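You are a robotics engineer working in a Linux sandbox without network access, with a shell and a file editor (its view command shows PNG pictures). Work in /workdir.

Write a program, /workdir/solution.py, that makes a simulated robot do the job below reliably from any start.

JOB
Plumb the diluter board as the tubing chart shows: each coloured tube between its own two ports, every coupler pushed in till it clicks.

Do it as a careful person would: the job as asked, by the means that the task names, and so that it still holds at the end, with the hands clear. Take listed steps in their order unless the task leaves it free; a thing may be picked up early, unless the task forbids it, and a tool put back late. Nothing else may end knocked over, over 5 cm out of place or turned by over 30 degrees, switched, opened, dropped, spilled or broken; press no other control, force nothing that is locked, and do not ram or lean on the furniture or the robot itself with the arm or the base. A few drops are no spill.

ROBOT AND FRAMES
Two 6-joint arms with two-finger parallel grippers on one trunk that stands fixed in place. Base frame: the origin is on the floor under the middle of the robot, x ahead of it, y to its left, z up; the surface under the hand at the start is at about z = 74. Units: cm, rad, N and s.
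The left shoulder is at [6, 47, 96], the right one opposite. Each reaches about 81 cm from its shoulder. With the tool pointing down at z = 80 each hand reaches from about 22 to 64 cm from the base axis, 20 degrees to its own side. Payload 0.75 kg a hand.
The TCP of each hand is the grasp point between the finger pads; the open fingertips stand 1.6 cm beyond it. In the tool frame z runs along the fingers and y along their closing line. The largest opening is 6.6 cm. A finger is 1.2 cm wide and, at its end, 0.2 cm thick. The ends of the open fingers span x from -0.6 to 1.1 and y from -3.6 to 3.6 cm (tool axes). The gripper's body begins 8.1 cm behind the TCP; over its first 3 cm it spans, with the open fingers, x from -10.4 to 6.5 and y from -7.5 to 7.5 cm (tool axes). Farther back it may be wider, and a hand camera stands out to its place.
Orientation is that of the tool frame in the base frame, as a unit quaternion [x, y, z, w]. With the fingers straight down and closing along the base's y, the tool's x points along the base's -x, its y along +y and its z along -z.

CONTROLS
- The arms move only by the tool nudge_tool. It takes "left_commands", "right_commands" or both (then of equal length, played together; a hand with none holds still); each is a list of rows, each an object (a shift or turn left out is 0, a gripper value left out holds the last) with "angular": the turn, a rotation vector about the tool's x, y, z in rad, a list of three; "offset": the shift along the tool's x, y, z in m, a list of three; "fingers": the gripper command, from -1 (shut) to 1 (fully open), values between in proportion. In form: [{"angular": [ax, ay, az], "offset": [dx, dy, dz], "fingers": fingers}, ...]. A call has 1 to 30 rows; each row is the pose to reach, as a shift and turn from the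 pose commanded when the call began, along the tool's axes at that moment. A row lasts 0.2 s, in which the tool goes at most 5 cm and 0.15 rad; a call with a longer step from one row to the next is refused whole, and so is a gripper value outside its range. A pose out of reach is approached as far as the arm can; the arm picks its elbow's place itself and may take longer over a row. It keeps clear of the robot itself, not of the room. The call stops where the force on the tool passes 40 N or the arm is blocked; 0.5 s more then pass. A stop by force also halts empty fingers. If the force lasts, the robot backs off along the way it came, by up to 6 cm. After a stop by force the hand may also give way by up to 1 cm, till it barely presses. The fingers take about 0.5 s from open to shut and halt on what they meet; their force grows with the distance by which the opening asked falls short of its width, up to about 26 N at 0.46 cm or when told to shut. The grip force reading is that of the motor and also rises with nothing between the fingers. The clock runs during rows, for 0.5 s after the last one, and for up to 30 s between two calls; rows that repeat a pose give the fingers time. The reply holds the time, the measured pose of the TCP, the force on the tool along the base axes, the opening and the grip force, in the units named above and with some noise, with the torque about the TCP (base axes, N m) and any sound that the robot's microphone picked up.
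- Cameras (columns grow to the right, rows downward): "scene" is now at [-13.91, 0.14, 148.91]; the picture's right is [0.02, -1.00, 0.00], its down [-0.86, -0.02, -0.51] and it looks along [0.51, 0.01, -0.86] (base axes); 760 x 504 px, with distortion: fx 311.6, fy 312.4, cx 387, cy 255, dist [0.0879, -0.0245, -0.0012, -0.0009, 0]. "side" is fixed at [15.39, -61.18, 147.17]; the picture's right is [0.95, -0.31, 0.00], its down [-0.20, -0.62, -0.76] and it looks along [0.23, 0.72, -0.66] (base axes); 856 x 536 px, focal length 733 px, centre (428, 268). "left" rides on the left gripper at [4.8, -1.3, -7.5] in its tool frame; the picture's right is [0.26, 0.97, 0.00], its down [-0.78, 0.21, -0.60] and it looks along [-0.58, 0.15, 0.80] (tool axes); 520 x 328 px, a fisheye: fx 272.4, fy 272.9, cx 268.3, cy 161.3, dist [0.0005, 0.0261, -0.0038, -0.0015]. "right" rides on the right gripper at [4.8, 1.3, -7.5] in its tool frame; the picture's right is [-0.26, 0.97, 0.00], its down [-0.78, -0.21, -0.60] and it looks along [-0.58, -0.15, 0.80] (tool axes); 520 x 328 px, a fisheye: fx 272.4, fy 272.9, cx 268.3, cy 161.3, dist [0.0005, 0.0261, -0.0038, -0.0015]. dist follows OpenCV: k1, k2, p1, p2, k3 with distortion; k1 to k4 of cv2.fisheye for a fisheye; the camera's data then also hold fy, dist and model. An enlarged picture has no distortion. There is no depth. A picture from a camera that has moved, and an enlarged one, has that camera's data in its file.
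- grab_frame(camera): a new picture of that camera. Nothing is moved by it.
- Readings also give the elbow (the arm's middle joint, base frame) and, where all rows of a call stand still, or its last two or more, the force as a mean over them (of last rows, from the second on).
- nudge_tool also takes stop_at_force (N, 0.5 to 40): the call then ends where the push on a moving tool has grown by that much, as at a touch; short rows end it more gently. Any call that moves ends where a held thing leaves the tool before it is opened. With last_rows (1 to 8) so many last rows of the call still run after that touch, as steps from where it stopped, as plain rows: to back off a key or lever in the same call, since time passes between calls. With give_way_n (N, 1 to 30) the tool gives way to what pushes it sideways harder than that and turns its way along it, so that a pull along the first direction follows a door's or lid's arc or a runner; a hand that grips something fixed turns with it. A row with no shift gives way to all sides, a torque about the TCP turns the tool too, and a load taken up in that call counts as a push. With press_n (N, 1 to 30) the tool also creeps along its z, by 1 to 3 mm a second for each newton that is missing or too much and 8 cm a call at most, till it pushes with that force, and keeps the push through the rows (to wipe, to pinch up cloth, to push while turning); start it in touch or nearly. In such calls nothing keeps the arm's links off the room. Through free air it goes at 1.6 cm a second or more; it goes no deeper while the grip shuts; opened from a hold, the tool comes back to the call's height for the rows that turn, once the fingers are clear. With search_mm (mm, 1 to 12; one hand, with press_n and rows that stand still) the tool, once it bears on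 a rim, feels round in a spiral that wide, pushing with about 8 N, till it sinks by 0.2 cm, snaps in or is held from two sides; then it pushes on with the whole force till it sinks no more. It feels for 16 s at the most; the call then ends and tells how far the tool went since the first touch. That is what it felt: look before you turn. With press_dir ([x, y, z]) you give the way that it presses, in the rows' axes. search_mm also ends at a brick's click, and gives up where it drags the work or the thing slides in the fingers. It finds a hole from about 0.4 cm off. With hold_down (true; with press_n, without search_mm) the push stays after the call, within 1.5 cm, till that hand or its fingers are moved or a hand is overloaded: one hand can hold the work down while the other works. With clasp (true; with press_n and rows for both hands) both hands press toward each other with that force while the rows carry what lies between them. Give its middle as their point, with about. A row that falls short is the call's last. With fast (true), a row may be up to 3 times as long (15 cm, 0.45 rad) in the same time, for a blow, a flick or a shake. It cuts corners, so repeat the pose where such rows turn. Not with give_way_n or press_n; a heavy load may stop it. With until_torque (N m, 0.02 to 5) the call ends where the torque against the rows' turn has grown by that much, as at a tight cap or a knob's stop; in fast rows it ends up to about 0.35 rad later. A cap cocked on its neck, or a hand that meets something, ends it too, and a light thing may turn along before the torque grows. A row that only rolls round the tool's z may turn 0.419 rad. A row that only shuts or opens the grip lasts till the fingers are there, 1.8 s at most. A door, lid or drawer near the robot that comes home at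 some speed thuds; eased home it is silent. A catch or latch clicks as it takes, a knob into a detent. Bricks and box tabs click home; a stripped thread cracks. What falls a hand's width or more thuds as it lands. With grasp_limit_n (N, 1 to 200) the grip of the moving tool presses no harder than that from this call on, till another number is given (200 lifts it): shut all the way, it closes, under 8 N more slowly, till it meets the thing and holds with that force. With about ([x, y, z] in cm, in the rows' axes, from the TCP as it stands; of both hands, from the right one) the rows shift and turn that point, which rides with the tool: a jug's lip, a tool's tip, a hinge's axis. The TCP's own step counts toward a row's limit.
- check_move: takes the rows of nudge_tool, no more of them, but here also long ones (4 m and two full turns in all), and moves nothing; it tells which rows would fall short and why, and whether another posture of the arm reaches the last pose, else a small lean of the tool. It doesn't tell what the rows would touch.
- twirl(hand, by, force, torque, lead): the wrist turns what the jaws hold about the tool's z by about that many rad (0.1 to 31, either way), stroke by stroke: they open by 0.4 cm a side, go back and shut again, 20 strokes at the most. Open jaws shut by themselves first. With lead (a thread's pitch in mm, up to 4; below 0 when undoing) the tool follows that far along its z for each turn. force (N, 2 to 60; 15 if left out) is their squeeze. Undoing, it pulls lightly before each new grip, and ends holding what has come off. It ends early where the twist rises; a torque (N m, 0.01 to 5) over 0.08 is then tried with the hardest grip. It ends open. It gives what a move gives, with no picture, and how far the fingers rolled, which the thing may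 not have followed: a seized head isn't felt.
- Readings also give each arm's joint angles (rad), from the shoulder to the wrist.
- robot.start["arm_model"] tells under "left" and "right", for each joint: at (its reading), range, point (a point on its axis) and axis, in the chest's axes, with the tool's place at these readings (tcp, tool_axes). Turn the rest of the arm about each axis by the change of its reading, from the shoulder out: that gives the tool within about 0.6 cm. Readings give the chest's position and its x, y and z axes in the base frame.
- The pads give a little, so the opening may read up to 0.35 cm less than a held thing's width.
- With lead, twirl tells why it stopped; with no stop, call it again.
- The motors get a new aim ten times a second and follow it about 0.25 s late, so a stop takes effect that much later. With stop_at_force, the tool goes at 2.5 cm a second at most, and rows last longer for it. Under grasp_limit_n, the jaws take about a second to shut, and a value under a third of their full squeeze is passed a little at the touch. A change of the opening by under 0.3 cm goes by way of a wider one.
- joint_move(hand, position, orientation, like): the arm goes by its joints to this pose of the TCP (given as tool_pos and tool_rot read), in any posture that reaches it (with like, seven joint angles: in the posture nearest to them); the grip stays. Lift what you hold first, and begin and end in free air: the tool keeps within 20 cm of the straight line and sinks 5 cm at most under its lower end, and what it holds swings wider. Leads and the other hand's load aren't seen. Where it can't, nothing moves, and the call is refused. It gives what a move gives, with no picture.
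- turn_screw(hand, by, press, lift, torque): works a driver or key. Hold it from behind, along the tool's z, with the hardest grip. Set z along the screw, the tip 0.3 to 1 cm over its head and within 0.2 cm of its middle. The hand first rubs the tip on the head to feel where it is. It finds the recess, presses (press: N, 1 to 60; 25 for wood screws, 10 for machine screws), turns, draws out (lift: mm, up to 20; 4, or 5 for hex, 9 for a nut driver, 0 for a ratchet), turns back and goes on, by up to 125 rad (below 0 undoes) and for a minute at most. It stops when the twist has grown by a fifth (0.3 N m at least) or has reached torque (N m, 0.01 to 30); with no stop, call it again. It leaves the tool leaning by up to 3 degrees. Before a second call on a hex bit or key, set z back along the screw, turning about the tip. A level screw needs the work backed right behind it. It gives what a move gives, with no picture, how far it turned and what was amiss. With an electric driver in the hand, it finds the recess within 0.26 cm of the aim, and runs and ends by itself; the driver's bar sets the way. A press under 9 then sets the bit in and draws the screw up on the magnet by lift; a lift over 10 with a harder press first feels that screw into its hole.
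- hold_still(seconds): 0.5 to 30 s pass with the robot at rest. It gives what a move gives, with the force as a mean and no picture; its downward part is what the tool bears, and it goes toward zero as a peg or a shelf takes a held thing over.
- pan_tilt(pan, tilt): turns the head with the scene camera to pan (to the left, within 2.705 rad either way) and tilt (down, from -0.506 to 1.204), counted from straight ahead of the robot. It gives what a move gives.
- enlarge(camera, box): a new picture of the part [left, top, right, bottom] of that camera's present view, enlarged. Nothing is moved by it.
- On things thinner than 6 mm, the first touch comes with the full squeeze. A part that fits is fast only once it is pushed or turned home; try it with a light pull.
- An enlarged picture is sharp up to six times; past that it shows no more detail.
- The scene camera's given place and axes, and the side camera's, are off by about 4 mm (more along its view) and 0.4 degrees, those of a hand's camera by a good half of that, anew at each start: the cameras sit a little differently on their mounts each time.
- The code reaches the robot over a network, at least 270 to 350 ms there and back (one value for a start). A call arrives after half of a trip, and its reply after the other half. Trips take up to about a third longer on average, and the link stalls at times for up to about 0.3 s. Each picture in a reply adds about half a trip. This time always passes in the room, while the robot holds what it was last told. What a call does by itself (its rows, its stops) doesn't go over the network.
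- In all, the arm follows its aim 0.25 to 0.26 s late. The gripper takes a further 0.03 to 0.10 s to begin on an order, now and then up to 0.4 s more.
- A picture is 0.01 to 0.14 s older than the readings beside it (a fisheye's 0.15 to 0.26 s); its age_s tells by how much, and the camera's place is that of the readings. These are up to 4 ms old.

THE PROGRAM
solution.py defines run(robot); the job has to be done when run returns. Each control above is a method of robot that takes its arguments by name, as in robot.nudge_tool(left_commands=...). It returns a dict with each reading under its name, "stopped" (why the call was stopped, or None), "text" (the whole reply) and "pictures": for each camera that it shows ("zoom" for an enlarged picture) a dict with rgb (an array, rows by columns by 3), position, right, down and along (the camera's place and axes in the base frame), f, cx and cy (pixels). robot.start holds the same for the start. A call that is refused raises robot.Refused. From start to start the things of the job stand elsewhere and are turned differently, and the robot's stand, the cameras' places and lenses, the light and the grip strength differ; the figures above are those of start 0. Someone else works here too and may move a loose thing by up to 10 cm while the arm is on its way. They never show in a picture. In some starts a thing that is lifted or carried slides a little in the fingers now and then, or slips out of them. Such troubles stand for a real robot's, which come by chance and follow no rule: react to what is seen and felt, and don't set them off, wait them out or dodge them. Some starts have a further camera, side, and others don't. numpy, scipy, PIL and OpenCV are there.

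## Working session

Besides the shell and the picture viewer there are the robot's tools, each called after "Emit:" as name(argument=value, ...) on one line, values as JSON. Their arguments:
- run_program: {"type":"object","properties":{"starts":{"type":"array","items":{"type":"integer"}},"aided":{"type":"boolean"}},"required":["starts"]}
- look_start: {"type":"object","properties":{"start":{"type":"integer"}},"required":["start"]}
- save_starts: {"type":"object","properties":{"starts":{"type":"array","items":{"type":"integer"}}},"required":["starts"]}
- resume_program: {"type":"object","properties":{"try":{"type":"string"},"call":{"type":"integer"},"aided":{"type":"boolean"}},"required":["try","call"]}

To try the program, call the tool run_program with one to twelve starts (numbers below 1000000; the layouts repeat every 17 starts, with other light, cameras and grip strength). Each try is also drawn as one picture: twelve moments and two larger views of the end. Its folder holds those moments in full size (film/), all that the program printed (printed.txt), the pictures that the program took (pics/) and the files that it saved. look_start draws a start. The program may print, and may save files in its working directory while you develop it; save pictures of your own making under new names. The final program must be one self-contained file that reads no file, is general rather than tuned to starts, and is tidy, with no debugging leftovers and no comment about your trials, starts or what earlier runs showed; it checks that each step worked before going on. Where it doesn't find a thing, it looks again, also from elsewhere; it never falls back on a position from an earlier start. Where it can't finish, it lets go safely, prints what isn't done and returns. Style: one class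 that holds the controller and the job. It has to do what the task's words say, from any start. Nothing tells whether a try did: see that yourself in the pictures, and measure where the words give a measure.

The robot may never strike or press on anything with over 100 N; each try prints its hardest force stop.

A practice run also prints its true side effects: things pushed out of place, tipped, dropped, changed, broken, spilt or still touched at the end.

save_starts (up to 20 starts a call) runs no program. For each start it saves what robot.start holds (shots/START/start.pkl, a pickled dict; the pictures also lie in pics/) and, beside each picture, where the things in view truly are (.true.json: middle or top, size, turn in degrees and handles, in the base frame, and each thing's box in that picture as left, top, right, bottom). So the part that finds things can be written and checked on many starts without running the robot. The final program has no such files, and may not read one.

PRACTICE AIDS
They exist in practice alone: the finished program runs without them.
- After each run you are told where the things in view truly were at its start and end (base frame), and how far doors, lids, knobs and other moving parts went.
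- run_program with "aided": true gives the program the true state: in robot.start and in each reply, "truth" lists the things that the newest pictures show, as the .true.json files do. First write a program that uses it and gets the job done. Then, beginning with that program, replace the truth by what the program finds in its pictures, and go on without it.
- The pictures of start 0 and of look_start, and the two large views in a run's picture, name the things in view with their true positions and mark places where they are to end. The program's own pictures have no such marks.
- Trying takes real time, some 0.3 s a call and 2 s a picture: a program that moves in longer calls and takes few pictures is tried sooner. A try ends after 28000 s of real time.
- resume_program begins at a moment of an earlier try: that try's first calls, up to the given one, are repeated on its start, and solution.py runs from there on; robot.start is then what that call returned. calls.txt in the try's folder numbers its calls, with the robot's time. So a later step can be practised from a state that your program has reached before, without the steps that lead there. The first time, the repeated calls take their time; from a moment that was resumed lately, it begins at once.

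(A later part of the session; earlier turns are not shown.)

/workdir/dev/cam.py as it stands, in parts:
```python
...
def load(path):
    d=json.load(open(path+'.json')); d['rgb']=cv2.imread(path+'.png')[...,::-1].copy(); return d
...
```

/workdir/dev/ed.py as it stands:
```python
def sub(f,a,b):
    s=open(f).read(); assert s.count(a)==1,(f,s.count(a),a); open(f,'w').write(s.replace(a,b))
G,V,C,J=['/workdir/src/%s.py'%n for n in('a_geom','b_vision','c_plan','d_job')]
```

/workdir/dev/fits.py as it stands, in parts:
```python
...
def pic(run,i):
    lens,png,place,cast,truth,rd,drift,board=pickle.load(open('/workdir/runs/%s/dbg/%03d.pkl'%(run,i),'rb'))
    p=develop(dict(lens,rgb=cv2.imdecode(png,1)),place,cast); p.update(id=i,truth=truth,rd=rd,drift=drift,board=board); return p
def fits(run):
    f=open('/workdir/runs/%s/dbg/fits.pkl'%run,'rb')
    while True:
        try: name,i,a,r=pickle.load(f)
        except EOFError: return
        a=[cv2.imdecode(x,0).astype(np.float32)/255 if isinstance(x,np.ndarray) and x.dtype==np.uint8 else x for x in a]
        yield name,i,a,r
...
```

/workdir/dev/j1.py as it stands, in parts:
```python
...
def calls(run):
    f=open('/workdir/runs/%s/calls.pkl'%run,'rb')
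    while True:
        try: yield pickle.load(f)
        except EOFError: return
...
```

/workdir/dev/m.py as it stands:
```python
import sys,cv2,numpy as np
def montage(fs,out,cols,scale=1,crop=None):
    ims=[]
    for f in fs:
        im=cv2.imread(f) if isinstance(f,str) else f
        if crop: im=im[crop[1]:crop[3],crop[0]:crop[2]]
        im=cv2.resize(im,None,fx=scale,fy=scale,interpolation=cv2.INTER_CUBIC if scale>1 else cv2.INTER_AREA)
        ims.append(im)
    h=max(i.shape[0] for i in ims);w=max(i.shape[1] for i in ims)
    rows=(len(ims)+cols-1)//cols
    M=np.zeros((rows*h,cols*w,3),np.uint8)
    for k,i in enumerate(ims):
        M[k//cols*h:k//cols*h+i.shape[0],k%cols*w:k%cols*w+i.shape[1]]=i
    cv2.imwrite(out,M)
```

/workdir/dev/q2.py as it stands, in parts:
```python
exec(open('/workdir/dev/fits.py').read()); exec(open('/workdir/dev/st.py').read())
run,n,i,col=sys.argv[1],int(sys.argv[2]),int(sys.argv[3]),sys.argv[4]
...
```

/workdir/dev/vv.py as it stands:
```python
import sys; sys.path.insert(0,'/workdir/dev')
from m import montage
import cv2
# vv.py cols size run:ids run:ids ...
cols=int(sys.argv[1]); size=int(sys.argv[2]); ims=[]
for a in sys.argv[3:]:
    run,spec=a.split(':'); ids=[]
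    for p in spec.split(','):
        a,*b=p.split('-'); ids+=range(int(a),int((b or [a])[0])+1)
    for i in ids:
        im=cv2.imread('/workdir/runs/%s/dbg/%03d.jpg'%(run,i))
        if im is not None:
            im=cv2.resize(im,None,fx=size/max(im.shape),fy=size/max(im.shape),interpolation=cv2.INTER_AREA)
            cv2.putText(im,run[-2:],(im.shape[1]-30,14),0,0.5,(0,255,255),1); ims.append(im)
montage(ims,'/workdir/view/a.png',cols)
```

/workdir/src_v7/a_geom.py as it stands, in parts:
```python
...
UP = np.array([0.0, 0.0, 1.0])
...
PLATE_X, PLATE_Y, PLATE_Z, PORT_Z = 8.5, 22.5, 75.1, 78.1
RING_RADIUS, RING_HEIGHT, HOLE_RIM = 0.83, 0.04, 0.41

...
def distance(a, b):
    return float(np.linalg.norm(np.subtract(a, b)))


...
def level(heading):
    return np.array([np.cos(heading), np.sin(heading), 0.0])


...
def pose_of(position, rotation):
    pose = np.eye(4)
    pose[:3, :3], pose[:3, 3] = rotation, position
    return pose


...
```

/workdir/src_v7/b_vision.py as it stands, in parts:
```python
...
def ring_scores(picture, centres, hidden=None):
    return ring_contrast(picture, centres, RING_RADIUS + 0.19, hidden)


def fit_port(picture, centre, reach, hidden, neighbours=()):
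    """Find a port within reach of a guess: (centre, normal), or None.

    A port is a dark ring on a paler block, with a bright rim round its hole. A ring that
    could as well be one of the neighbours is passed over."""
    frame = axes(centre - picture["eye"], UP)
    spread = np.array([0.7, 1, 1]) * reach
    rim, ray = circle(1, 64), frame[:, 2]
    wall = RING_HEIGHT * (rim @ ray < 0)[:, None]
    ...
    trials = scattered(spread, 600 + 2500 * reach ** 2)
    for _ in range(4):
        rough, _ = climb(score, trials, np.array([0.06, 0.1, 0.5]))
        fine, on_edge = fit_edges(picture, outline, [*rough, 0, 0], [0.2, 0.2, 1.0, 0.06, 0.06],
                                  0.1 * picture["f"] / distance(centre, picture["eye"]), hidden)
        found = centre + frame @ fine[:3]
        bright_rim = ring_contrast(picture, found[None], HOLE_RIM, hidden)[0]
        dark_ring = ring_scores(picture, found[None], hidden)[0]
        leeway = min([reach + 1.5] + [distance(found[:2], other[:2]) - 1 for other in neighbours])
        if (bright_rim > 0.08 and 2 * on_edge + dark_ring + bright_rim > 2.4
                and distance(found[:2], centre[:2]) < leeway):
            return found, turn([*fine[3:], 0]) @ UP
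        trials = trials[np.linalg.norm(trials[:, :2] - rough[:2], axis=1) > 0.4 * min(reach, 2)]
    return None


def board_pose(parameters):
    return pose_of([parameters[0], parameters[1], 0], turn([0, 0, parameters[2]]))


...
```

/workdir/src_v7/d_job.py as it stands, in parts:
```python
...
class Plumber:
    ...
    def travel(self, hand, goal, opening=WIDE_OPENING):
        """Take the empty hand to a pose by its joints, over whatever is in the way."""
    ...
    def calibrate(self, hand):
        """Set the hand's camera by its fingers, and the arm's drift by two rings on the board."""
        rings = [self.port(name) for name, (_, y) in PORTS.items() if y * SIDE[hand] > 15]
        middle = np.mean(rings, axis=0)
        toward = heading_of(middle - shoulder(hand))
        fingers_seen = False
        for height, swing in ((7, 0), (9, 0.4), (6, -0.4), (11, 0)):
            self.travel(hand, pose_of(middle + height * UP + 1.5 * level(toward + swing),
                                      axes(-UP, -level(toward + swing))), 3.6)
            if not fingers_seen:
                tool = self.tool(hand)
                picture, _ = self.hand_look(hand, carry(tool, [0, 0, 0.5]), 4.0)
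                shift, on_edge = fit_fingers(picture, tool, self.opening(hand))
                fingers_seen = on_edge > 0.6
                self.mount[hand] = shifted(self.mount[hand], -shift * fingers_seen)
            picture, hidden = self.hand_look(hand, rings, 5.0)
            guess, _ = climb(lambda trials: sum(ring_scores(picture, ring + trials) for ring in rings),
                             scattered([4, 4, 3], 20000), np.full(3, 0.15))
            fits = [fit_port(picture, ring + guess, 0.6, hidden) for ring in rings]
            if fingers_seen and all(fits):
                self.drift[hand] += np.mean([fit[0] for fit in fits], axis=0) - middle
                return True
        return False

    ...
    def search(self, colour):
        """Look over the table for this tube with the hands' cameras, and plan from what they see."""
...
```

```bash
cd /workdir; python dev/s.py 026_start110 280 375 'SIGHT|line_up|NONE|plug|!!' | cut -c1-170; python dev/s.py 026_start112 690 810 'SIGHT|push |line_up|NONE|plug|!!' | cut -c1-170
```

```text
===== 026_start110
289.3 #112 > plug right green valve in
289.3 #113 SIGHT tip-port(fwd,left,up) [-3.42 -0.08 2.22] tilt [-18.78 -0.90] held [0.80 -0.00 1.59] a69.3 y0.6 
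289.3 #113 > line_up right green valve in [52.72 -7.61 78.61] [0.01 -0.02 1.00]
289.3 #113 < line_up None 
289.3 #113 < plug False 
352.5 #129 > plug right green valve in
352.5 #130 SIGHT tip-port(fwd,left,up) [-2.47 0.17 2.21] tilt [-5.14 -0.03] held [0.57 0.01 1.64] a51.8 y0.5 
352.5 #130 > line_up right green valve in [52.57 -8.06 78.58] [0.01 -0.01 1.00]
355.7 #132 SIGHT tip-port(fwd,left,up) [-0.08 0.00 1.20] tilt [-1.66 0.01] held [0.53 0.01 1.76] a53.0 y0.4 
360.6 #135 fit_port pic44 NONE
360.6 #135 SIGHT held [0.53 0.00 1.77] a52.9 y0.5 
369.6 #140 fit_port pic45 NONE
369.6 #140 SIGHT held [0.53 0.00 1.78] a53.0 y0.5 
369.6 #140 < line_up None 
369.6 #140 < plug False 
===== 026_start112
693.1 #303 > plug left red splitter B
693.1 #304 SIGHT tip-port(fwd,left,up) [-2.01 1.80 3.59] tilt [5.78 -2.74] held [0.64 -0.01 1.67] a50.0 y-1.0 
693.1 #304 > line_up left red splitter B [51.04 20.84 76.78] [-0.03 -0.07 1.00]
696.2 #306 SIGHT tip-port(fwd,left,up) [-0.45 -0.05 0.89] tilt [0.46 0.28] held [0.64 -0.01 1.67] a49.9 y-1.1 
705.1 #311 SIGHT tip-port(fwd,left,up) [0.06 0.12 0.76] tilt [0.20 0.47] held [0.64 -0.01 1.67] a49.8 y-1.0 
714.0 #316 SIGHT tip-port(fwd,left,up) [0.03 -0.19 0.50] tilt [1.24 0.01] held [0.63 -0.00 1.69] a48.4 y-0.7 
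716.6 #318 SIGHT tip-port(fwd,left,up) [0.10 -0.04 0.39] tilt [-0.99 0.01] held [0.59 0.02 1.83] a49.2 y-0.6 
719.3 #320 SIGHT tip-port(fwd,left,up) [-0.05 0.02 0.73] tilt [-1.57 0.10] held [0.60 0.01 1.82] a50.8 y-0.8 
719.3 #320 < line_up ([51.12 20.44 77.09], [-0.03 -0.08 1.00]) 
722.5 #321 push l 9 to [51.02 21.16 80.39] err [0.10 -0.04 0.26] dq (-1, -4, 0, 7, 2, 0) w 1.30 F (-4, 2, 7) 
722.5 #322 SIGHT tip-port(fwd,left,up) [0.03 0.23 -0.19] tilt [0.93 0.55] held [0.58 0.02 1.85] a48.7 y-0.4 
725.0 #323 push l 4 to [51.11 21.09 80.95] err [0.36 -0.11 0.87] dq (0, -12, -9, -3, 5, 1) w 1.30 F (1, -1, -5) 
726.0 #325 SIGHT tip-port(fwd,left,up) [-0.01 0.50 0.94] tilt [-1.04 1.14] held [0.60 0.01 1.81] a50.8 y-0.7 
726.0 #325 > line_up left red splitter B [51.12 20.44 77.07] [-0.02 -0.08 1.00]
728.6 #327 SIGHT tip-port(fwd,left,up) [0.02 0.00 1.25] tilt [0.06 0.02] held [0.60 0.01 1.81] a50.9 y-0.7 
735.3 #331 SIGHT tip-port(fwd,left,up) [-0.02 0.08 0.64] tilt [-0.07 0.15] held [0.60 0.02 1.81] a50.8 y-0.7 
738.0 #333 SIGHT tip-port(fwd,left,up) [0.01 -0.01 0.51] tilt [0.21 -0.12] held [0.60 0.02 1.81] a50.5 y-0.7 
738.0 #333 < line_up ([51.06 20.40 77.06], [-0.02 -0.08 1.00]) 
741.1 #334 push l 8 to [50.85 21.18 80.33] err [0.21 -0.09 0.26] dq (-1, -2, 0, 16, -1, -13) w 1.30 F (-3, 0, 6) 
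741.1 #335 SIGHT tip-port(fwd,left,up) [0.05 0.21 -0.18] tilt [0.61 0.44] held [0.60 0.02 1.81] a50.8 y-0.5 
743.5 #336 push l 4 to [51.05 21.06 80.89] err [0.35 0.03 0.82] dq (-2, -15, -2, 0, 0, -6) w 1.30 F (2, 0, -5) 
744.5 #338 SIGHT tip-port(fwd,left,up) [-0.12 0.63 0.94] tilt [0.66 1.66] held [0.60 0.01 1.81] a51.0 y-0.6 
744.5 #338 > line_up left red splitter B [51.02 20.42 77.03] [-0.02 -0.08 1.00]
747.2 #340 SIGHT tip-port(fwd,left,up) [-0.02 -0.10 1.21] tilt [0.04 0.10] held [0.60 0.02 1.81] a51.0 y-0.6 
756.0 #345 SIGHT tip-port(fwd,left,up) [0.01 0.12 0.61] tilt [0.08 0.07] held [0.60 0.02 1.81] a50.9 y-0.5 
764.9 #350 SIGHT tip-port(fwd,left,up) [-0.02 0.04 0.54] tilt [0.13 0.06] held [0.60 0.02 1.81] a50.9 y-0.6 
764.9 #350 < line_up ([51.04 20.40 77.02], [-0.02 -0.08 1.00]) 
767.9 #351 push l 8 to [50.80 21.23 80.30] err [0.03 -0.02 0.30] dq (-1, -7, 5, 11, 0, 3) w 1.30 F (-3, 0, 10) 
767.9 #352 SIGHT tip-port(fwd,left,up) [0.06 -0.04 -0.17] tilt [3.19 0.28] held [0.58 0.03 1.85] a48.4 y-0.2 
770.3 #353 push l 4 to [50.82 21.18 80.89] err [0.06 0.01 0.69] dq (0, -16, 2, -8, 2, 7) w 1.30 F (3, -1, -5) 
771.4 #355 SIGHT tip-port(fwd,left,up) [-0.27 -0.24 0.88] tilt [0.02 0.22] held [0.60 0.02 1.81] a51.0 y-0.5 
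771.4 #355 > line_up left red splitter B [51.05 20.38 77.05] [-0.02 -0.08 1.00]
774.0 #357 SIGHT tip-port(fwd,left,up) [0.11 -0.15 1.15] tilt [-0.31 -0.08] held [0.60 0.02 1.81] a51.1 y-0.6 
782.8 #362 SIGHT tip-port(fwd,left,up) [-0.02 -0.03 0.54] tilt [0.04 0.04] held [0.60 0.02 1.81] a51.0 y-0.4 
782.8 #362 < line_up ([51.04 20.38 77.02], [-0.02 -0.08 1.00]) 
785.8 #363 push l 8 to [50.74 21.22 80.29] err [0.19 -0.03 0.31] dq (-3, -3, -1, 12, 3, -2) w 1.30 F (3, 0, 8) 
785.8 #364 SIGHT tip-port(fwd,left,up) [0.06 0.08 -0.18] tilt [3.30 0.47] held [0.58 0.03 1.84] a48.4 y-0.1 
788.3 #365 push l 4 to [50.92 21.17 80.90] err [0.02 -0.02 0.59] dq (-1, -12, 1, -3, 6, -2) w 1.30 F (2, -1, -5) 
789.4 #367 SIGHT tip-port(fwd,left,up) [-0.19 -0.03 0.81] tilt [0.35 0.46] held [0.60 0.02 1.81] a51.0 y-0.5 
789.4 #367 > line_up left red splitter B [51.04 20.35 77.00] [-0.02 -0.08 1.00]
792.1 #369 SIGHT tip-port(fwd,left,up) [0.03 0.07 1.29] tilt [0.01 0.01] held [0.60 0.02 1.80] a51.2 y-0.5 
794.7 #371 SIGHT tip-port(fwd,left,up) [-0.09 0.06 0.57] tilt [0.07 -0.25] held [0.60 0.02 1.80] a51.0 y-0.5 
799.4 #374 SIGHT tip-port(fwd,left,up) [-0.03 -0.03 0.53] tilt [0.03 0.04] held [0.60 0.02 1.81] a50.8 y-0.4 
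799.4 #374 < line_up ([51.04 20.38 77.07], [-0.02 -0.08 1.00]) 
802.5 #375 push l 8 to [50.70 21.26 80.34] err [0.11 -0.12 0.27] dq (0, -3, -1, 11, 2, 0) w 1.30 F (0, 1, 8) 
802.5 #376 SIGHT tip-port(fwd,left,up) [0.06 -0.04 -0.17] tilt [2.30 0.29] held [0.59 0.03 1.83] a49.0 y-0.2 
804.9 #377 push l 4 to [50.80 21.11 80.91] err [0.10 0.04 0.63] dq (-1, -16, 7, 3, -2, -2) w 1.30 F (2, -1, -4) 
805.9 #379 SIGHT tip-port(fwd,left,up) [-0.13 -0.09 0.78] tilt [0.40 0.68] held [0.60 0.02 1.80] a51.1 y-0.4 
805.9 #379 < plug False 
```

```bash
cd /workdir; cat > dev/q5.py <<'E'
import re,glob,numpy as np
rows=[]
for f in sorted(glob.glob('/workdir/runs/019*/trace.txt')+glob.glob('/workdir/runs/02*/trace.txt')+glob.glob('/workdir/runs/03*/trace.txt')):
    L=open(f).read().split('\n'); last=None
    for i,l in enumerate(L):
        m=re.search(r'> plug (\w+) (\w+) (.*)',l)
        if m: who=m.groups(); k=0
        m=re.search(r'SIGHT tip-port\(fwd,left,up\) \[(.*?)\] tilt \[(.*?)\]',l)
        if m: last=np.array((m[1]+' '+m[2]).split(),float)
        if '< line_up (' in l:
            k+=1; after=None
            for j in range(i+1,i+8):
                m=re.search(r'SIGHT tip-port\(fwd,left,up\) \[(.*?)\] tilt \[(.*?)\]',L[j])
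                if m: after=np.array((m[1]+' '+m[2]).split(),float); break
                if 'SIGHT' in L[j]: break
            F=re.search(r'F \((.*?)\)',L[i+1]); 
            ok='push_home' in L[j+1]; snap=any('snap' in x for x in L[i:j+6])
            if after is not None: rows.append((f.split('/')[-2],who,k,last,after,ok,snap,F and F[1]))
np.set_printoptions(precision=2,suppress=True,linewidth=200)
good=np.array([r[4] for r in rows if r[6]]); print(len(rows),len(good)); print(np.percentile(good,[1,10,50,90,99],axis=0))
for r in rows:
    if not r[6]: print(r[0][-11:],*r[1],r[2],r[3][:3],r[4],r[5],r[7])
E
python dev/q5.py; python dev/vv.py 4 480 026_start110:43-45 026_start112:125-129
```

```text
320 285
[[-0.11 -0.05 -0.57 -3.13 -0.98]
 [ 0.01 -0.03 -0.52 -1.31 -0.47]
 [ 0.13  0.   -0.45  0.81  0.04]
 [ 0.29  0.03 -0.37  3.33  0.53]
 [ 0.38  0.05 -0.27  5.4   0.87]]
019_start13 right green valve in 1 [-0.04 -0.    0.56] [ 0.09 -0.32 -0.14  1.54 -0.47] False -3, -2, 7
019_start13 right green valve in 4 [-0.05 -0.01  0.51] [ 0.03 -0.25 -0.14  0.8   0.14] False -7, -3, 9
019_start13 right green filter out 1 [ 0.04 -0.07  0.51] [ 0.18 -0.2  -0.15  0.49  0.03] False -4, -3, 8
019_start2 left red splitter B 1 [-0.07  0.03  0.57] [-0.02  0.22 -0.14  0.92  0.25] False -5, 3, 8
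019_start4 right black mixer A 1 [-0.02 -0.04  0.56] [-0.06 -0.2  -0.12  0.4  -0.04] False -7, -2, 8
019_start4 left red capillary in 1 [-0.03  0.01  0.54] [-0.04 -0.25 -0.12  0.74 -0.54] False -2, 2, 8
019_start4 right yellow mixer B 1 [-0.06 -0.01  0.58] [ 0.   -0.36 -0.11  0.62 -0.09] False -6, -3, 10
019_start4 right yellow mixer B 3 [-0.04 -0.02  0.63] [ 0.05 -0.35 -0.17  1.11 -0.3 ] False -6, -3, 9
019_start4 right yellow valve out 1 [ 0.07 -0.02  0.62] [ 0.23  0.08 -0.23  2.88 -0.33] False -2, -2, 6
020_start0 right yellow mixer B 1 [ 0.03 -0.06  0.76] [ 0.18 -0.12 -0.24  4.1  -0.49] False -3, -1, 4
020_start0 right yellow mixer B 2 [-0.03 -0.02  0.55] [ 0.08 -0.15 -0.2   0.76 -0.49] False -2, -1, 6
020_start4 right black mixer A 1 [-0.05 -0.01  0.55] [ 0.25 -0.35 -0.12  2.19 -0.64] False -1, 0, 7
020_start4 left red splitter B 1 [-0.08  0.02  0.62] [-0.    0.3  -0.09  2.29  0.47] False 0, 3, 7
020_start4 left red splitter B 2 [-0.07  0.02  0.62] [-0.09  0.28 -0.09  0.99  0.77] False -6, 2, 10
020_start6 left green valve in 1 [-0.04 -0.05  0.55] [ 0.01 -0.14 -0.18 -0.55 -0.09] False -4, 3, 8
020_start6 right yellow mixer B 1 [-0.03  0.03  0.73] [ 0.01 -0.25 -0.15  0.13  0.34] False -4, -2, 7
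020_start7 left green valve in 1 [-0.02  0.07  0.69] [ 0.01  0.21 -0.12  0.4   0.15] False -6, 4, 7
020_start7 right black mixer A 1 [-0.04 -0.02  0.69] [-0.02 -0.18 -0.13  1.5  -0.6 ] False -1, -1, 6
26_start106 left blue splitter A 1 [-0.06  0.04  0.63] [-0.01  0.29 -0.13  0.04  0.23] False -5, 0, 7
26_start106 left green valve in 1 [-0.03  0.02  0.69] [ 0.2  -0.1  -0.2   2.79  0.1 ] False -2, 5, 7
26_start106 left red capillary in 1 [-0.02 -0.01  0.69] [ 0.07 -0.22 -0.15  1.71  0.44] False -4, 4, 9
26_start106 right yellow valve out 1 [-0.06  0.01  0.57] [ 0.09  0.26 -0.12  1.93  0.36] False -2, -5, 6
26_start107 left blue splitter A 1 [-0.02  0.09  0.63] [ 0.12  0.2  -0.16 -0.31 -0.15] False 0, 1, 6
26_start107 left green valve in 1 [-0.05 -0.03  0.43] [ 0.05  0.11 -0.2   0.82 -0.15] False 0, -1, 3
26_start109 right green filter out 1 [-0.02 -0.08  0.63] [ 0.01 -0.28 -0.11  0.52 -0.32] False -4, -2, 7
26_start110 left red splitter B 1 [ 0.   -0.    0.57] [ 0.01  0.25 -0.19  0.42  0.5 ] False -5, 1, 6
26_start110 left red splitter B 2 [-0.01  0.05  0.58] [ 0.02  0.02 -0.19  1.2   0.31] False -2, 0, 8
26_start110 left red splitter B 3 [-0.01 -0.01  0.57] [ 0.   -0.12 -0.17  1.55 -0.15] False -3, 2, 8
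26_start111 left yellow valve out 1 [0.02 0.02 0.52] [ 0.18 -0.21 -0.14 -0.1   0.11] False 0, 0, 6
26_start112 left red splitter B 1 [-0.05  0.02  0.73] [ 0.03  0.23 -0.19  0.93  0.55] False -4, 2, 7
26_start112 left red splitter B 2 [ 0.01 -0.01  0.51] [ 0.05  0.21 -0.18  0.61  0.44] False -3, 0, 6
26_start112 left red splitter B 3 [-0.02  0.04  0.54] [ 0.06 -0.04 -0.17  3.19  0.28] False -3, 0, 10
26_start112 left red splitter B 4 [-0.02 -0.03  0.54] [ 0.06  0.08 -0.18  3.3   0.47] False 3, 0, 8
26_start112 left red splitter B 5 [-0.03 -0.03  0.53] [ 0.06 -0.04 -0.17  2.3   0.29] False 0, 1, 8
26_start112 left red splitter B 1 [0.03 0.05 0.46] [ 0.11  0.24 -0.13 -0.13  0.24] False -4, 0, 7
```

View /workdir/view/a.png

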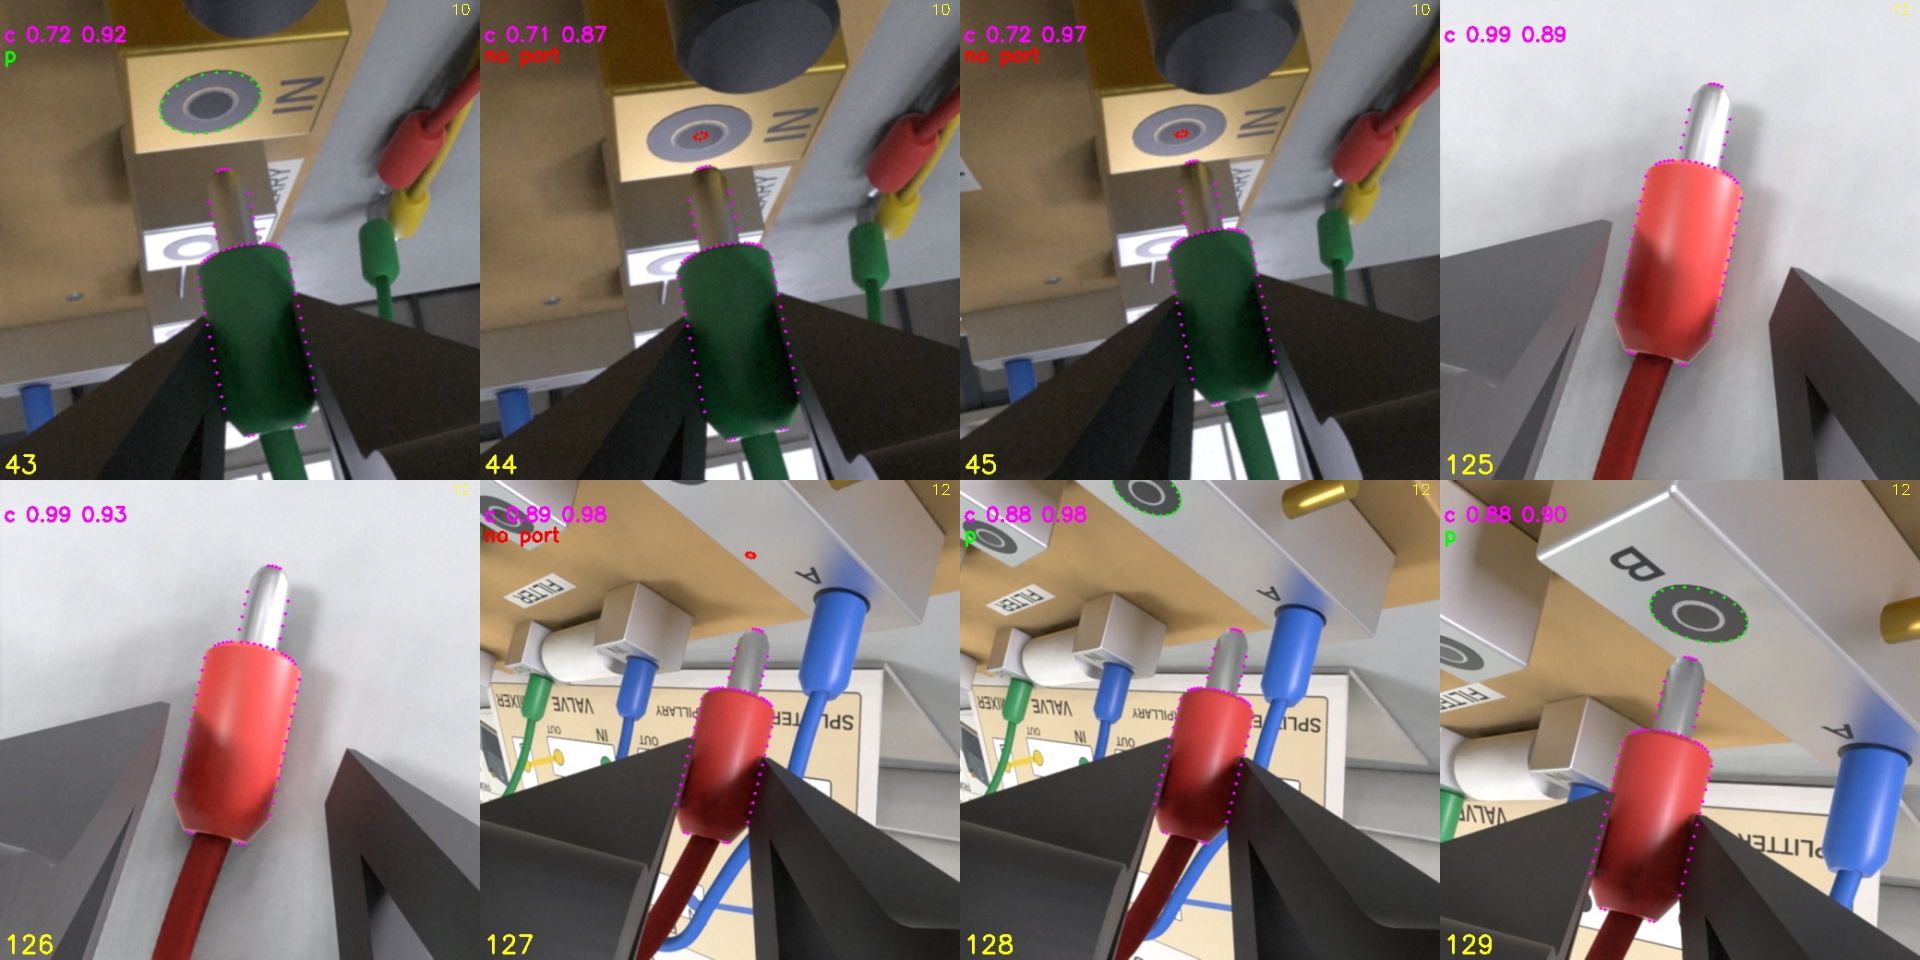

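```bash
cd /workdir; cat >> dev/q5.py <<'E'
print()
import collections
G=[r for r in rows if r[6]]
for name,key in (('colour',lambda r:r[1][1]),('port',lambda r:r[1][2]),('hand',lambda r:r[1][0]),('run',lambda r:r[0]+r[1][0][0])):
    d=collections.defaultdict(list)
    for r in G: d[key(r)].append(r[4][0])
    res=np.concatenate([np.array(v)-np.mean(v) for v in d.values()])
    print(name,'resid sd %.3f'%np.sqrt((res**2).sum()/(len(res)-len(d))),' '.join('%s %.2f(%.2f)'%(k[-12:],np.mean(v),np.std(v)) for k,v in list(d.items())[:24]))
a=np.array([[*r[4],*r[3]] for r in G]); print(np.corrcoef(a.T)[0])
E
python dev/q5.py | tail -6
```

```text
colour resid sd 0.109 blue 0.12(0.10) green 0.12(0.11) black 0.16(0.11) red 0.17(0.10) yellow 0.14(0.12)
port resid sd 0.109 splitter A 0.13(0.10) filter in 0.11(0.10) valve in 0.10(0.12) filter out 0.13(0.10) mixer A 0.15(0.11) apillary out 0.17(0.11) splitter B 0.18(0.10) capillary in 0.16(0.10) valve out 0.14(0.12) mixer B 0.14(0.12)
hand resid sd 0.110 left 0.14(0.11) right 0.14(0.11)
run resid sd 0.107 019_start11l 0.12(0.07) 019_start11r 0.21(0.08) 019_start13r 0.20(0.09) 019_start13l 0.18(0.05) 019_start14r 0.14(0.09) 019_start14l 0.01(0.08) 019_start15l 0.03(0.12) 019_start15r 0.15(0.14) 019_start16r 0.12(0.14) 019_start16l 0.14(0.11) 019_start2r 0.12(0.03) 019_start2l 0.06(0.09) 019_start4l 0.17(0.11) 019_start4r 0.11(0.11) 019_start7r 0.17(0.14) 019_start7l 0.18(0.10) 019_start9l 0.21(0.06) 019_start9r 0.19(0.04) 020_start0l 0.13(0.06) 020_start0r 0.12(0.07) 020_start1l 0.11(0.04) 020_start1r 0.13(0.14) 020_start10l 0.20(0.09) 020_start10r 0.17(0.09)
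[ 1.   -0.03 -0.25  0.9   0.1   0.08 -0.04 -0.04  0.06  0.02]
```

```bash
cd /workdir; cat > dev/q6.py <<'E'
exec(open('/workdir/dev/fits.py').read())
import inspect
src=open('/workdir/src/b_vision.py').read(); s=src[src.index('def fit_port'):src.index('def board_pose')]
s=s.replace("        leeway =","        LOG.append((on_edge,dark_ring,bright_rim,distance(found[:2],centre[:2])))\n        leeway ="); exec(s)
for run in sorted(glob.glob('/workdir/runs/%s*'%sys.argv[1])):
    run=run.split('/')[-1]
    for name,i,a,r in fits(run):
        if name=='port' and r is None:
            LOG=[]; p=pic(run,i); q=fit_port(p,*a); print(run,i,'reach',a[1],q is not None,np.array(LOG[:3]).round(2).tolist())
E
python dev/q6.py 02; python dev/q6.py 019
```

```text
020_start10 12 reach 0.6 False [[0.55, 0.55, 0.06, 0.41], [0.55, 0.55, 0.06, 0.41], [0.55, 0.55, 0.06, 0.41]]
020_start10 122 reach 3.0 False [[0.52, 0.19, -0.05, 2.32], [0.31, 0.23, -0.0, 3.03], [0.41, 0.3, 0.15, 2.84]]
020_start13 41 reach 3.0 False [[0.25, 0.21, 0.12, 1.23], [0.27, 0.11, -0.15, 3.23], [0.33, 0.17, -0.08, 4.45]]
020_start4 49 reach 0.5 False [[0.74, 0.32, 0.05, 0.04], [0.74, 0.32, 0.05, 0.04], [0.74, 0.32, 0.05, 0.04]]
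020_start4 220 reach 3.0 False [[0.38, 0.43, -0.03, 1.35], [0.23, 0.37, -0.11, 2.96], [0.38, -0.36, 0.2, 1.22]]
020_start6 125 reach 3.0 False [[0.86, 0.67, 0.04, 0.28], [0.58, 0.62, -0.15, 3.63], [0.15, 0.24, 0.09, 0.71]]
020_start7 6 reach 0.6 False [[0.0, 0.55, 0.21, 0.13], [0.0, 0.55, 0.21, 0.04], [0.0, 0.55, 0.22, 0.06]]
024_start4 1 reach 3.0 False [[1.0, 0.89, 0.65, 5.59], [0.3, 0.36, 0.08, 0.94], [0.19, 0.43, -0.12, 0.22]]
019_start11 4 reach 0.6 False [[0.23, 0.24, -0.29, 0.34], [0.04, 0.35, 0.04, 0.04], [0.04, 0.35, 0.04, 0.04]]
019_start11 5 reach 0.6 False [[0.0, 0.12, 0.0, 0.0], [0.0, 0.12, 0.0, 0.02], [0.0, 0.12, 0.0, 0.1]]
019_start11 112 reach 0.5 True [[1.0, 0.93, 0.19, 0.0]]
019_start13 44 reach 0.5 False [[0.63, 0.63, 0.17, 0.07], [0.63, 0.63, 0.17, 0.07], [0.63, 0.63, 0.17, 0.07]]
019_start13 50 reach 0.5 False [[0.61, 0.58, 0.15, 0.07], [0.61, 0.58, 0.15, 0.07], [0.61, 0.58, 0.15, 0.07]]
019_start14 61 reach 0.5 True [[1.0, 0.84, 0.12, 0.07]]
019_start2 24 reach 3.0 True [[0.86, 0.71, 0.17, 0.81]]
019_start2 85 reach 0.5 True [[1.0, 0.96, 0.15, 0.03]]
019_start2 95 reach 3.0 False [[0.7, 0.6, -0.14, 1.96], [0.66, 0.61, -0.19, 2.91], [0.2, 0.4, -0.33, 2.43]]
019_start4 44 reach 0.6 True [[1.0, 0.64, 0.19, 0.09]]
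019_start4 45 reach 1.6 True [[1.0, 0.65, 0.17, 0.1]]
019_start4 65 reach 0.6 False [[0.3, -0.07, -0.49, 0.89], [0.31, -0.07, -0.51, 0.89], [0.31, -0.07, -0.51, 0.89]]
019_start4 66 reach 1.6 False [[0.33, -0.05, 0.03, 0.75], [0.32, 0.33, 0.23, 1.02], [0.46, 0.1, -0.36, 0.99]]
019_start4 71 reach 3.0 False [[0.53, 0.55, -0.22, 1.9], [0.47, 0.3, 0.17, 1.28], [0.57, 0.26, 0.17, 3.92]]
019_start4 102 reach 3.0 False [[0.55, 0.4, 0.38, 2.89], [0.36, 0.51, 0.28, 2.09], [0.42, -0.23, 0.02, 1.86]]
019_start4 153 reach 0.5 True [[1.0, 0.92, 0.17, 0.04]]
019_start4 161 reach 0.5 True [[1.0, 0.88, 0.16, 0.08]]
019_start7 6 reach 0.6 False [[0.0, 0.55, 0.47, 0.52], [0.0, 0.53, 0.29, 0.03], [0.0, 0.56, 0.46, 0.48]]
019_start9 40 reach 3.0 True [[0.82, 0.67, 0.19, 1.32]]
019_start9 62 reach 3.0 False [[0.34, 0.39, 0.11, 2.36], [0.28, 0.31, -0.0, 2.01], [0.27, 0.28, 0.02, 2.95]]Traceback (most recent call last):
  File "/workdir/dev/q6.py", line 7, in <module>
    for name,i,a,r in fits(run):
                      ~~~~^^^^^
  File "<string>", line 6, in fits
FileNotFoundError: [Errno 2] No such file or directory: '/workdir/runs/025_start4/dbg/fits.pkl'
```

```bash
cd /workdir; python dev/q6.py 026;  python dev/vv.py 4 480 020_start10:12 020_start6:125 020_start7:6 019_start7:6 019_start11:4,5 019_start4:65,66
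```

```text
026_start102 77 reach 0.5 False [[1.0, 0.96, 0.06, 0.02], [1.0, 0.96, 0.06, 0.02], [1.0, 0.96, 0.06, 0.02]]
026_start106 54 reach 3.0 False [[0.44, 0.6, -0.1, 2.2], [0.75, 0.05, -0.68, 0.79], [0.64, 0.4, -0.24, 1.69]]
026_start106 87 reach 3.0 False [[0.35, 0.49, 0.25, 0.65], [0.58, -0.08, 0.05, 4.59], [0.67, 0.52, 0.17, 1.87]]
026_start106 88 reach 3.0 False [[0.65, 0.44, 0.13, 1.53], [0.55, 0.4, 0.4, 2.03], [0.45, 0.29, 0.06, 2.64]]
026_start106 89 reach 3.0 False [[0.48, -0.02, 0.31, 3.52], [0.43, 0.5, 0.2, 1.09], [0.33, 0.36, 0.04, 2.74]]
026_start109 38 reach 3.0 False [[0.74, 0.65, -0.15, 3.24], [0.2, 0.52, -0.33, 2.99], [0.33, 0.25, 0.32, 1.37]]
026_start109 40 reach 0.6 False [[0.2, 0.38, 0.21, 0.45], [0.23, 0.28, 0.17, 0.28], [0.17, 0.04, 0.0, 0.16]]
026_start110 6 reach 0.6 False [[0.7, 0.71, -0.06, 0.16], [0.7, 0.71, -0.06, 0.16], [0.7, 0.71, -0.06, 0.16]]
026_start110 44 reach 0.6 False [[1.0, 0.83, -0.02, 0.03], [1.0, 0.83, -0.02, 0.03], [1.0, 0.83, -0.02, 0.03]]
026_start110 45 reach 1.6 False [[1.0, 0.84, 0.03, 0.03], [0.44, 0.47, 0.14, 1.85], [0.4, 0.56, -0.04, 0.75]]
026_start111 41 reach 3.0 False [[0.59, 0.77, -0.1, 2.71], [0.33, 0.26, 0.45, 0.88], [0.28, 0.27, 0.26, 2.86]]
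026_start111 61 reach 3.0 False [[0.4, 0.45, 0.23, 2.41], [0.31, 0.24, 0.39, 2.18], [0.27, 0.29, 0.06, 2.89]]
026_start112 127 reach 3.0 False [[0.67, -0.11, 0.38, 4.01], [0.53, 0.5, 0.07, 1.14], [0.34, 0.13, -0.02, 2.0]]
```

View /workdir/view/a.png

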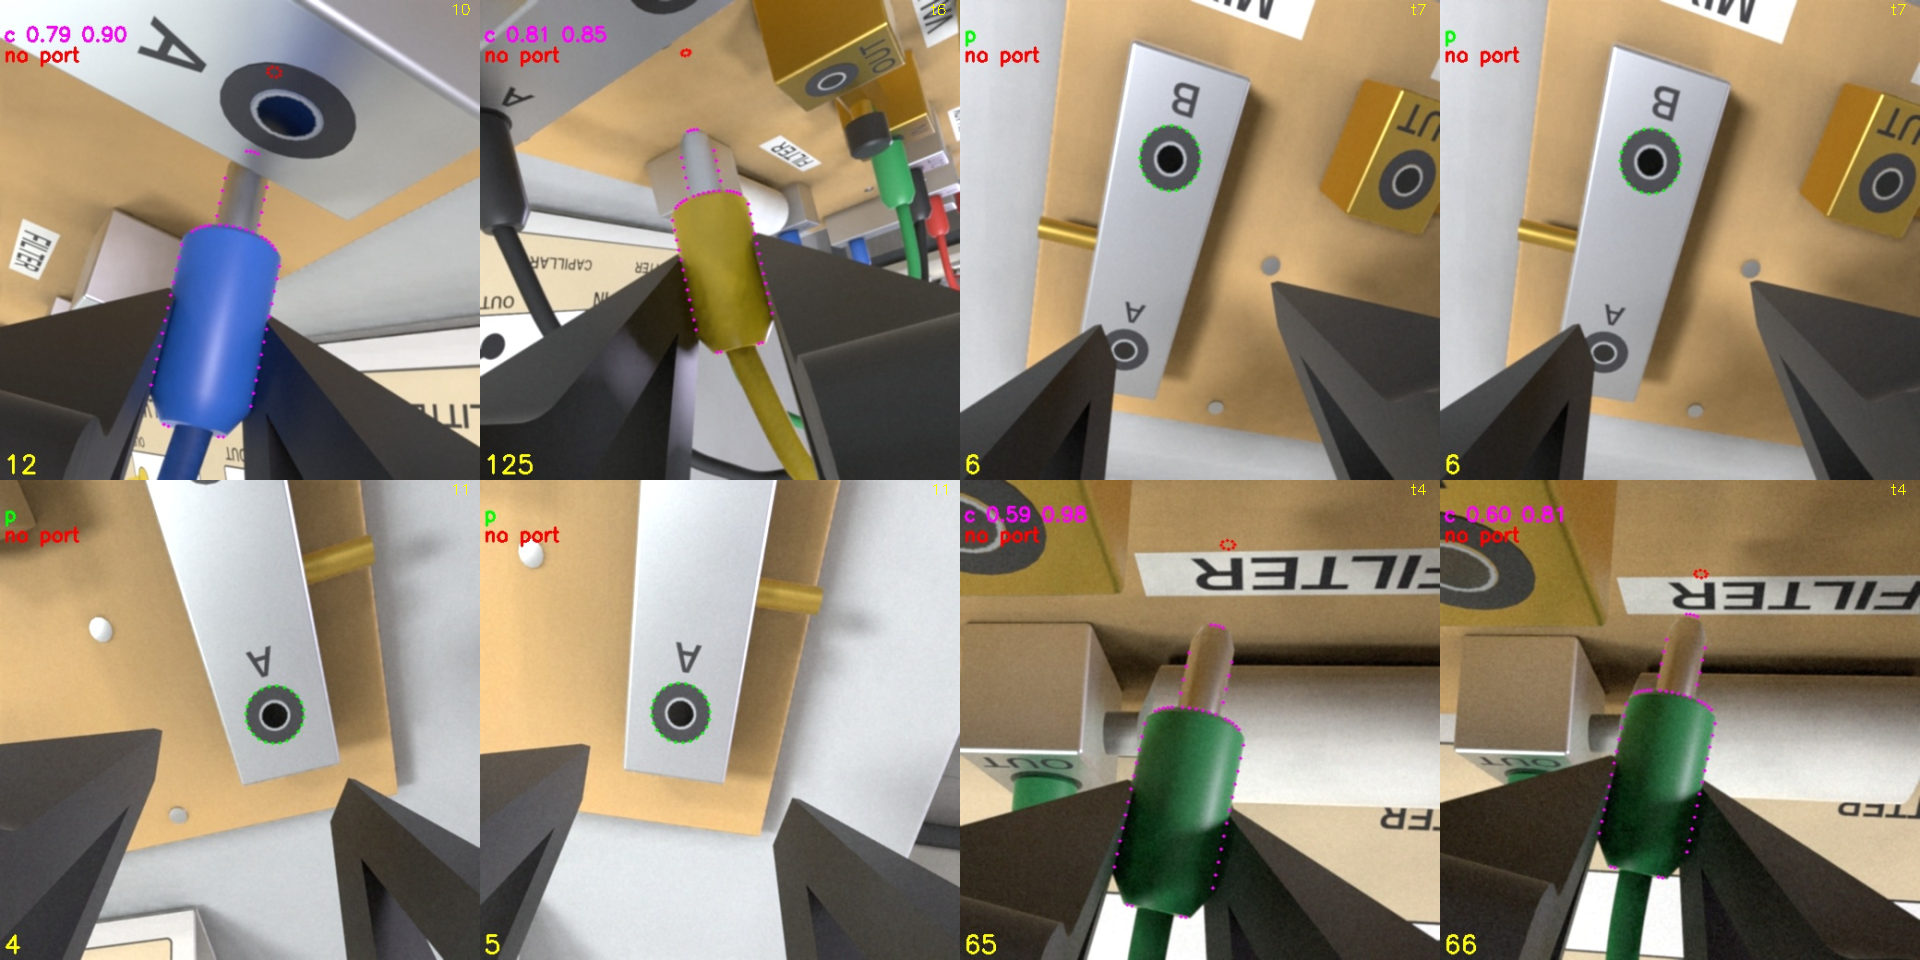

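```bash
cd /workdir; cat > dev/q7.py <<'E'
import re,glob,sys,collections
c=collections.Counter()
for f in sorted(sum([glob.glob('/workdir/runs/%s*/trace.txt'%p) for p in sys.argv[1].split(',')],[])):
    on=False
    for l in open(f):
        if '> calibrate' in l: on=True; n=0; s=''
        elif '< calibrate' in l:
            on=False; c[(n,'True' in l)]+=1
            if n>2: print(f,n,l.strip(),s)
        elif on and 'fit_port' in l: n+=1; s+=' N' if 'NONE' in l else ' y'
        elif on and 'fit_fingers' in l: s+=' F'+l.split(', ')[-1].strip()
print(c)
E
python dev/q7.py 018,019,020,026; grep -h -A6 '> calibrate' runs/026_*/trace.txt | grep fit_port | awk '{print $6,$7,$8}' | tr '\n' ';' | cut -c1-900
```

```text
/workdir/runs/019_start11/trace.txt 6 36.4 #17  < calibrate True (0.9s cpu)  F0.82) y N y N y y
/workdir/runs/019_start7/trace.txt 4 41.5 #19  < calibrate True (0.7s cpu)  F0.90) y N y y
/workdir/runs/020_start7/trace.txt 4 41.3 #19  < calibrate True (0.5s cpu)  F0.87) y N y y
/workdir/runs/026_start110/trace.txt 4 47.8 #21  < calibrate True (0.6s cpu)  F0.85) y N y y
Counter({(2, True): 54, (4, True): 3, (6, True): 1})
[-0.00 0.13 0.05];[0.08 -0.10 0.35];[-0.11 0.04 -0.05];[0.00 0.11 -0.17];[-0.04 0.08 -0.01];[0.06 -0.06 -0.02];[-0.04 0.18 -0.00];[0.01 -0.18 0.26];[-0.07 -0.12 0.24];[0.01 0.15 0.16];[-0.20 -0.04 0.45];[-0.10 0.05 0.39];[-0.10 0.11 0.14];[0.03 0.12 -0.17];[-0.08 0.14 0.05];[0.03 -0.16 0.15];[-0.25 0.01 0.62];[-0.13 0.46 0.66];[-0.04 0.11 0.19];[0.06 0.02 0.23];[-0.11 0.06 0.43];[0.00 0.15 0.13];[-0.09 0.12 0.10];[0.03 -0.08 -0.11];[0.04 -0.07 -0.15];[0.12 0.07 -0.14];[0.07 -0.09 -0.10];[0.15 0.06 -0.05];[0.06 0.01 -0.33];[0.15 -0.02 -0.04];[-0.02 0.10 0.04];[0.07 -0.10 -0.20];[-0.22 0.01 0.60];[-0.10 0.42 0.66];[-0.06 0.13 0.10];[0.01 -0.16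 0.02];[-0.05 0.12 0.23];[0.03 0.07 0.28];[-0.24 0.05 0.73];  ;[0.00 0.10 -0.21];[0.07 0.06 -0.34];[0.14 0.02 -0.31];[-0.03 0.10 -0.12];[0.07 0.04 -0.24];[-0.07 -0.05 -0.07];[0.05 0.07 -0.45];[-0.12 0.05 0.41];[-0.02 -0.11 0.24];
```

```bash
cd /workdir; cat > /tmp/e5.py <<'E'
exec(open('/workdir/dev/ed.py').read())
sub(G,'RING_RADIUS, RING_HEIGHT, HOLE_RIM = 0.83, 0.04, 0.41','RING_RADIUS, RING_HEIGHT, HOLE_RIM = 0.84, 0.04, 0.41')
sub(V,'RING_RADIUS + 0.19','RING_RADIUS + 0.18')
sub(V,'''        if (bright_rim > 0.08 and 2 * on_edge + dark_ring + bright_rim > 2.4
''','''        if (2 * on_edge + dark_ring + bright_rim > (2.4 if bright_rim > 0.08 else 2.7)
''')
sub(J,'''        for height, swing in ((7, 0), (9, 0.4), (6, -0.4), (11, 0)):
            self.travel(hand, pose_of(middle + height * UP + 1.5 * level(toward + swing),
''','''        for height, ahead, swing in ((7, 1.5, 0), (9, -1, 0.4), (9, 3, -0.4), (13, 0, 0), (11, -2, -0.8)):
            self.travel(hand, pose_of(middle + height * UP + ahead * level(toward + swing),
''')
E
python /tmp/e5.py
cat > dev/q8.py <<'E'
import re,glob,sys,pickle,numpy as np
for d in sorted(sum([glob.glob('/workdir/runs/%s*'%p) for p in sys.argv[1].split(',')],[])):
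    f=open(d+'/calls.pkl','rb'); last={}; n=0; T=open(d+'/trace.txt').read()
    adv=[(float(t),c) for t,c in re.findall(r'([\d.]+) #\d+\s+> advance (\w+)',T)]
    while True:
        try: c,k,r=pickle.load(f)
        except EOFError: break
        n+=1
        if not r.get('truth'): continue
        cur=([c for t,c in adv if t<r['t']-0.01] or [None])[-1]
        for t in r['truth']:
            if t['name'].endswith('tube') or 'chart' in t['name']:
                p=np.array(t['centre']); col=t['name'].split()[0]
                if col in last and np.linalg.norm(p-last[col][0])>2.5 and not any(c==col and last[col][1]-200<=a<=r['t'] and ([b for b,_ in adv if b>a]+[1e9])[0]>=last[col][1] for a,c in adv):
                    print(d[-12:],n,'t',last[col][1],r['t'],col,last[col][0],p,'during',cur)
                last[col]=p,r['t']
E
python dev/q8.py 019,026 | cut -c1-150
```

```text
Traceback (most recent call last):
  File "/workdir/dev/q8.py", line 10, in <module>
    cur=([c for t,c in adv if t<r['t']-0.01] or [None])[-1]
                                ~^^^^^
KeyError: 't'
```

```bash
cd /workdir; sed -i "s/        if not r.get('truth'): continue/        now=r.get('t',now if n>1 else 0); r['t']=now\n        if not r.get('truth'): continue/" dev/q8.py; python dev/q8.py 019,026 | cut -c1-150
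```

```text
026_start110 99 t 246.5 256.1 red [41.  -7.3 74.6] [ 41.1 -16.8  74.5] during green
026_start110 99 t 246.5 256.1 yellow [43.3  0.1 74.6] [ 40.3 -11.9  74.6] during green
026_start110 112 t 283.6 289.3 red [ 41.1 -16.9  74.5] [ 43.8 -10.5  74.8] during green
026_start110 112 t 283.6 289.3 yellow [ 40.3 -11.9  74.6] [43.7 -5.3 74.6] during green
026_start110 271 t 685.6 692.5 red [ 43.3 -11.   74.9] [ 46.7 -16.3  74.8] during yellow
```

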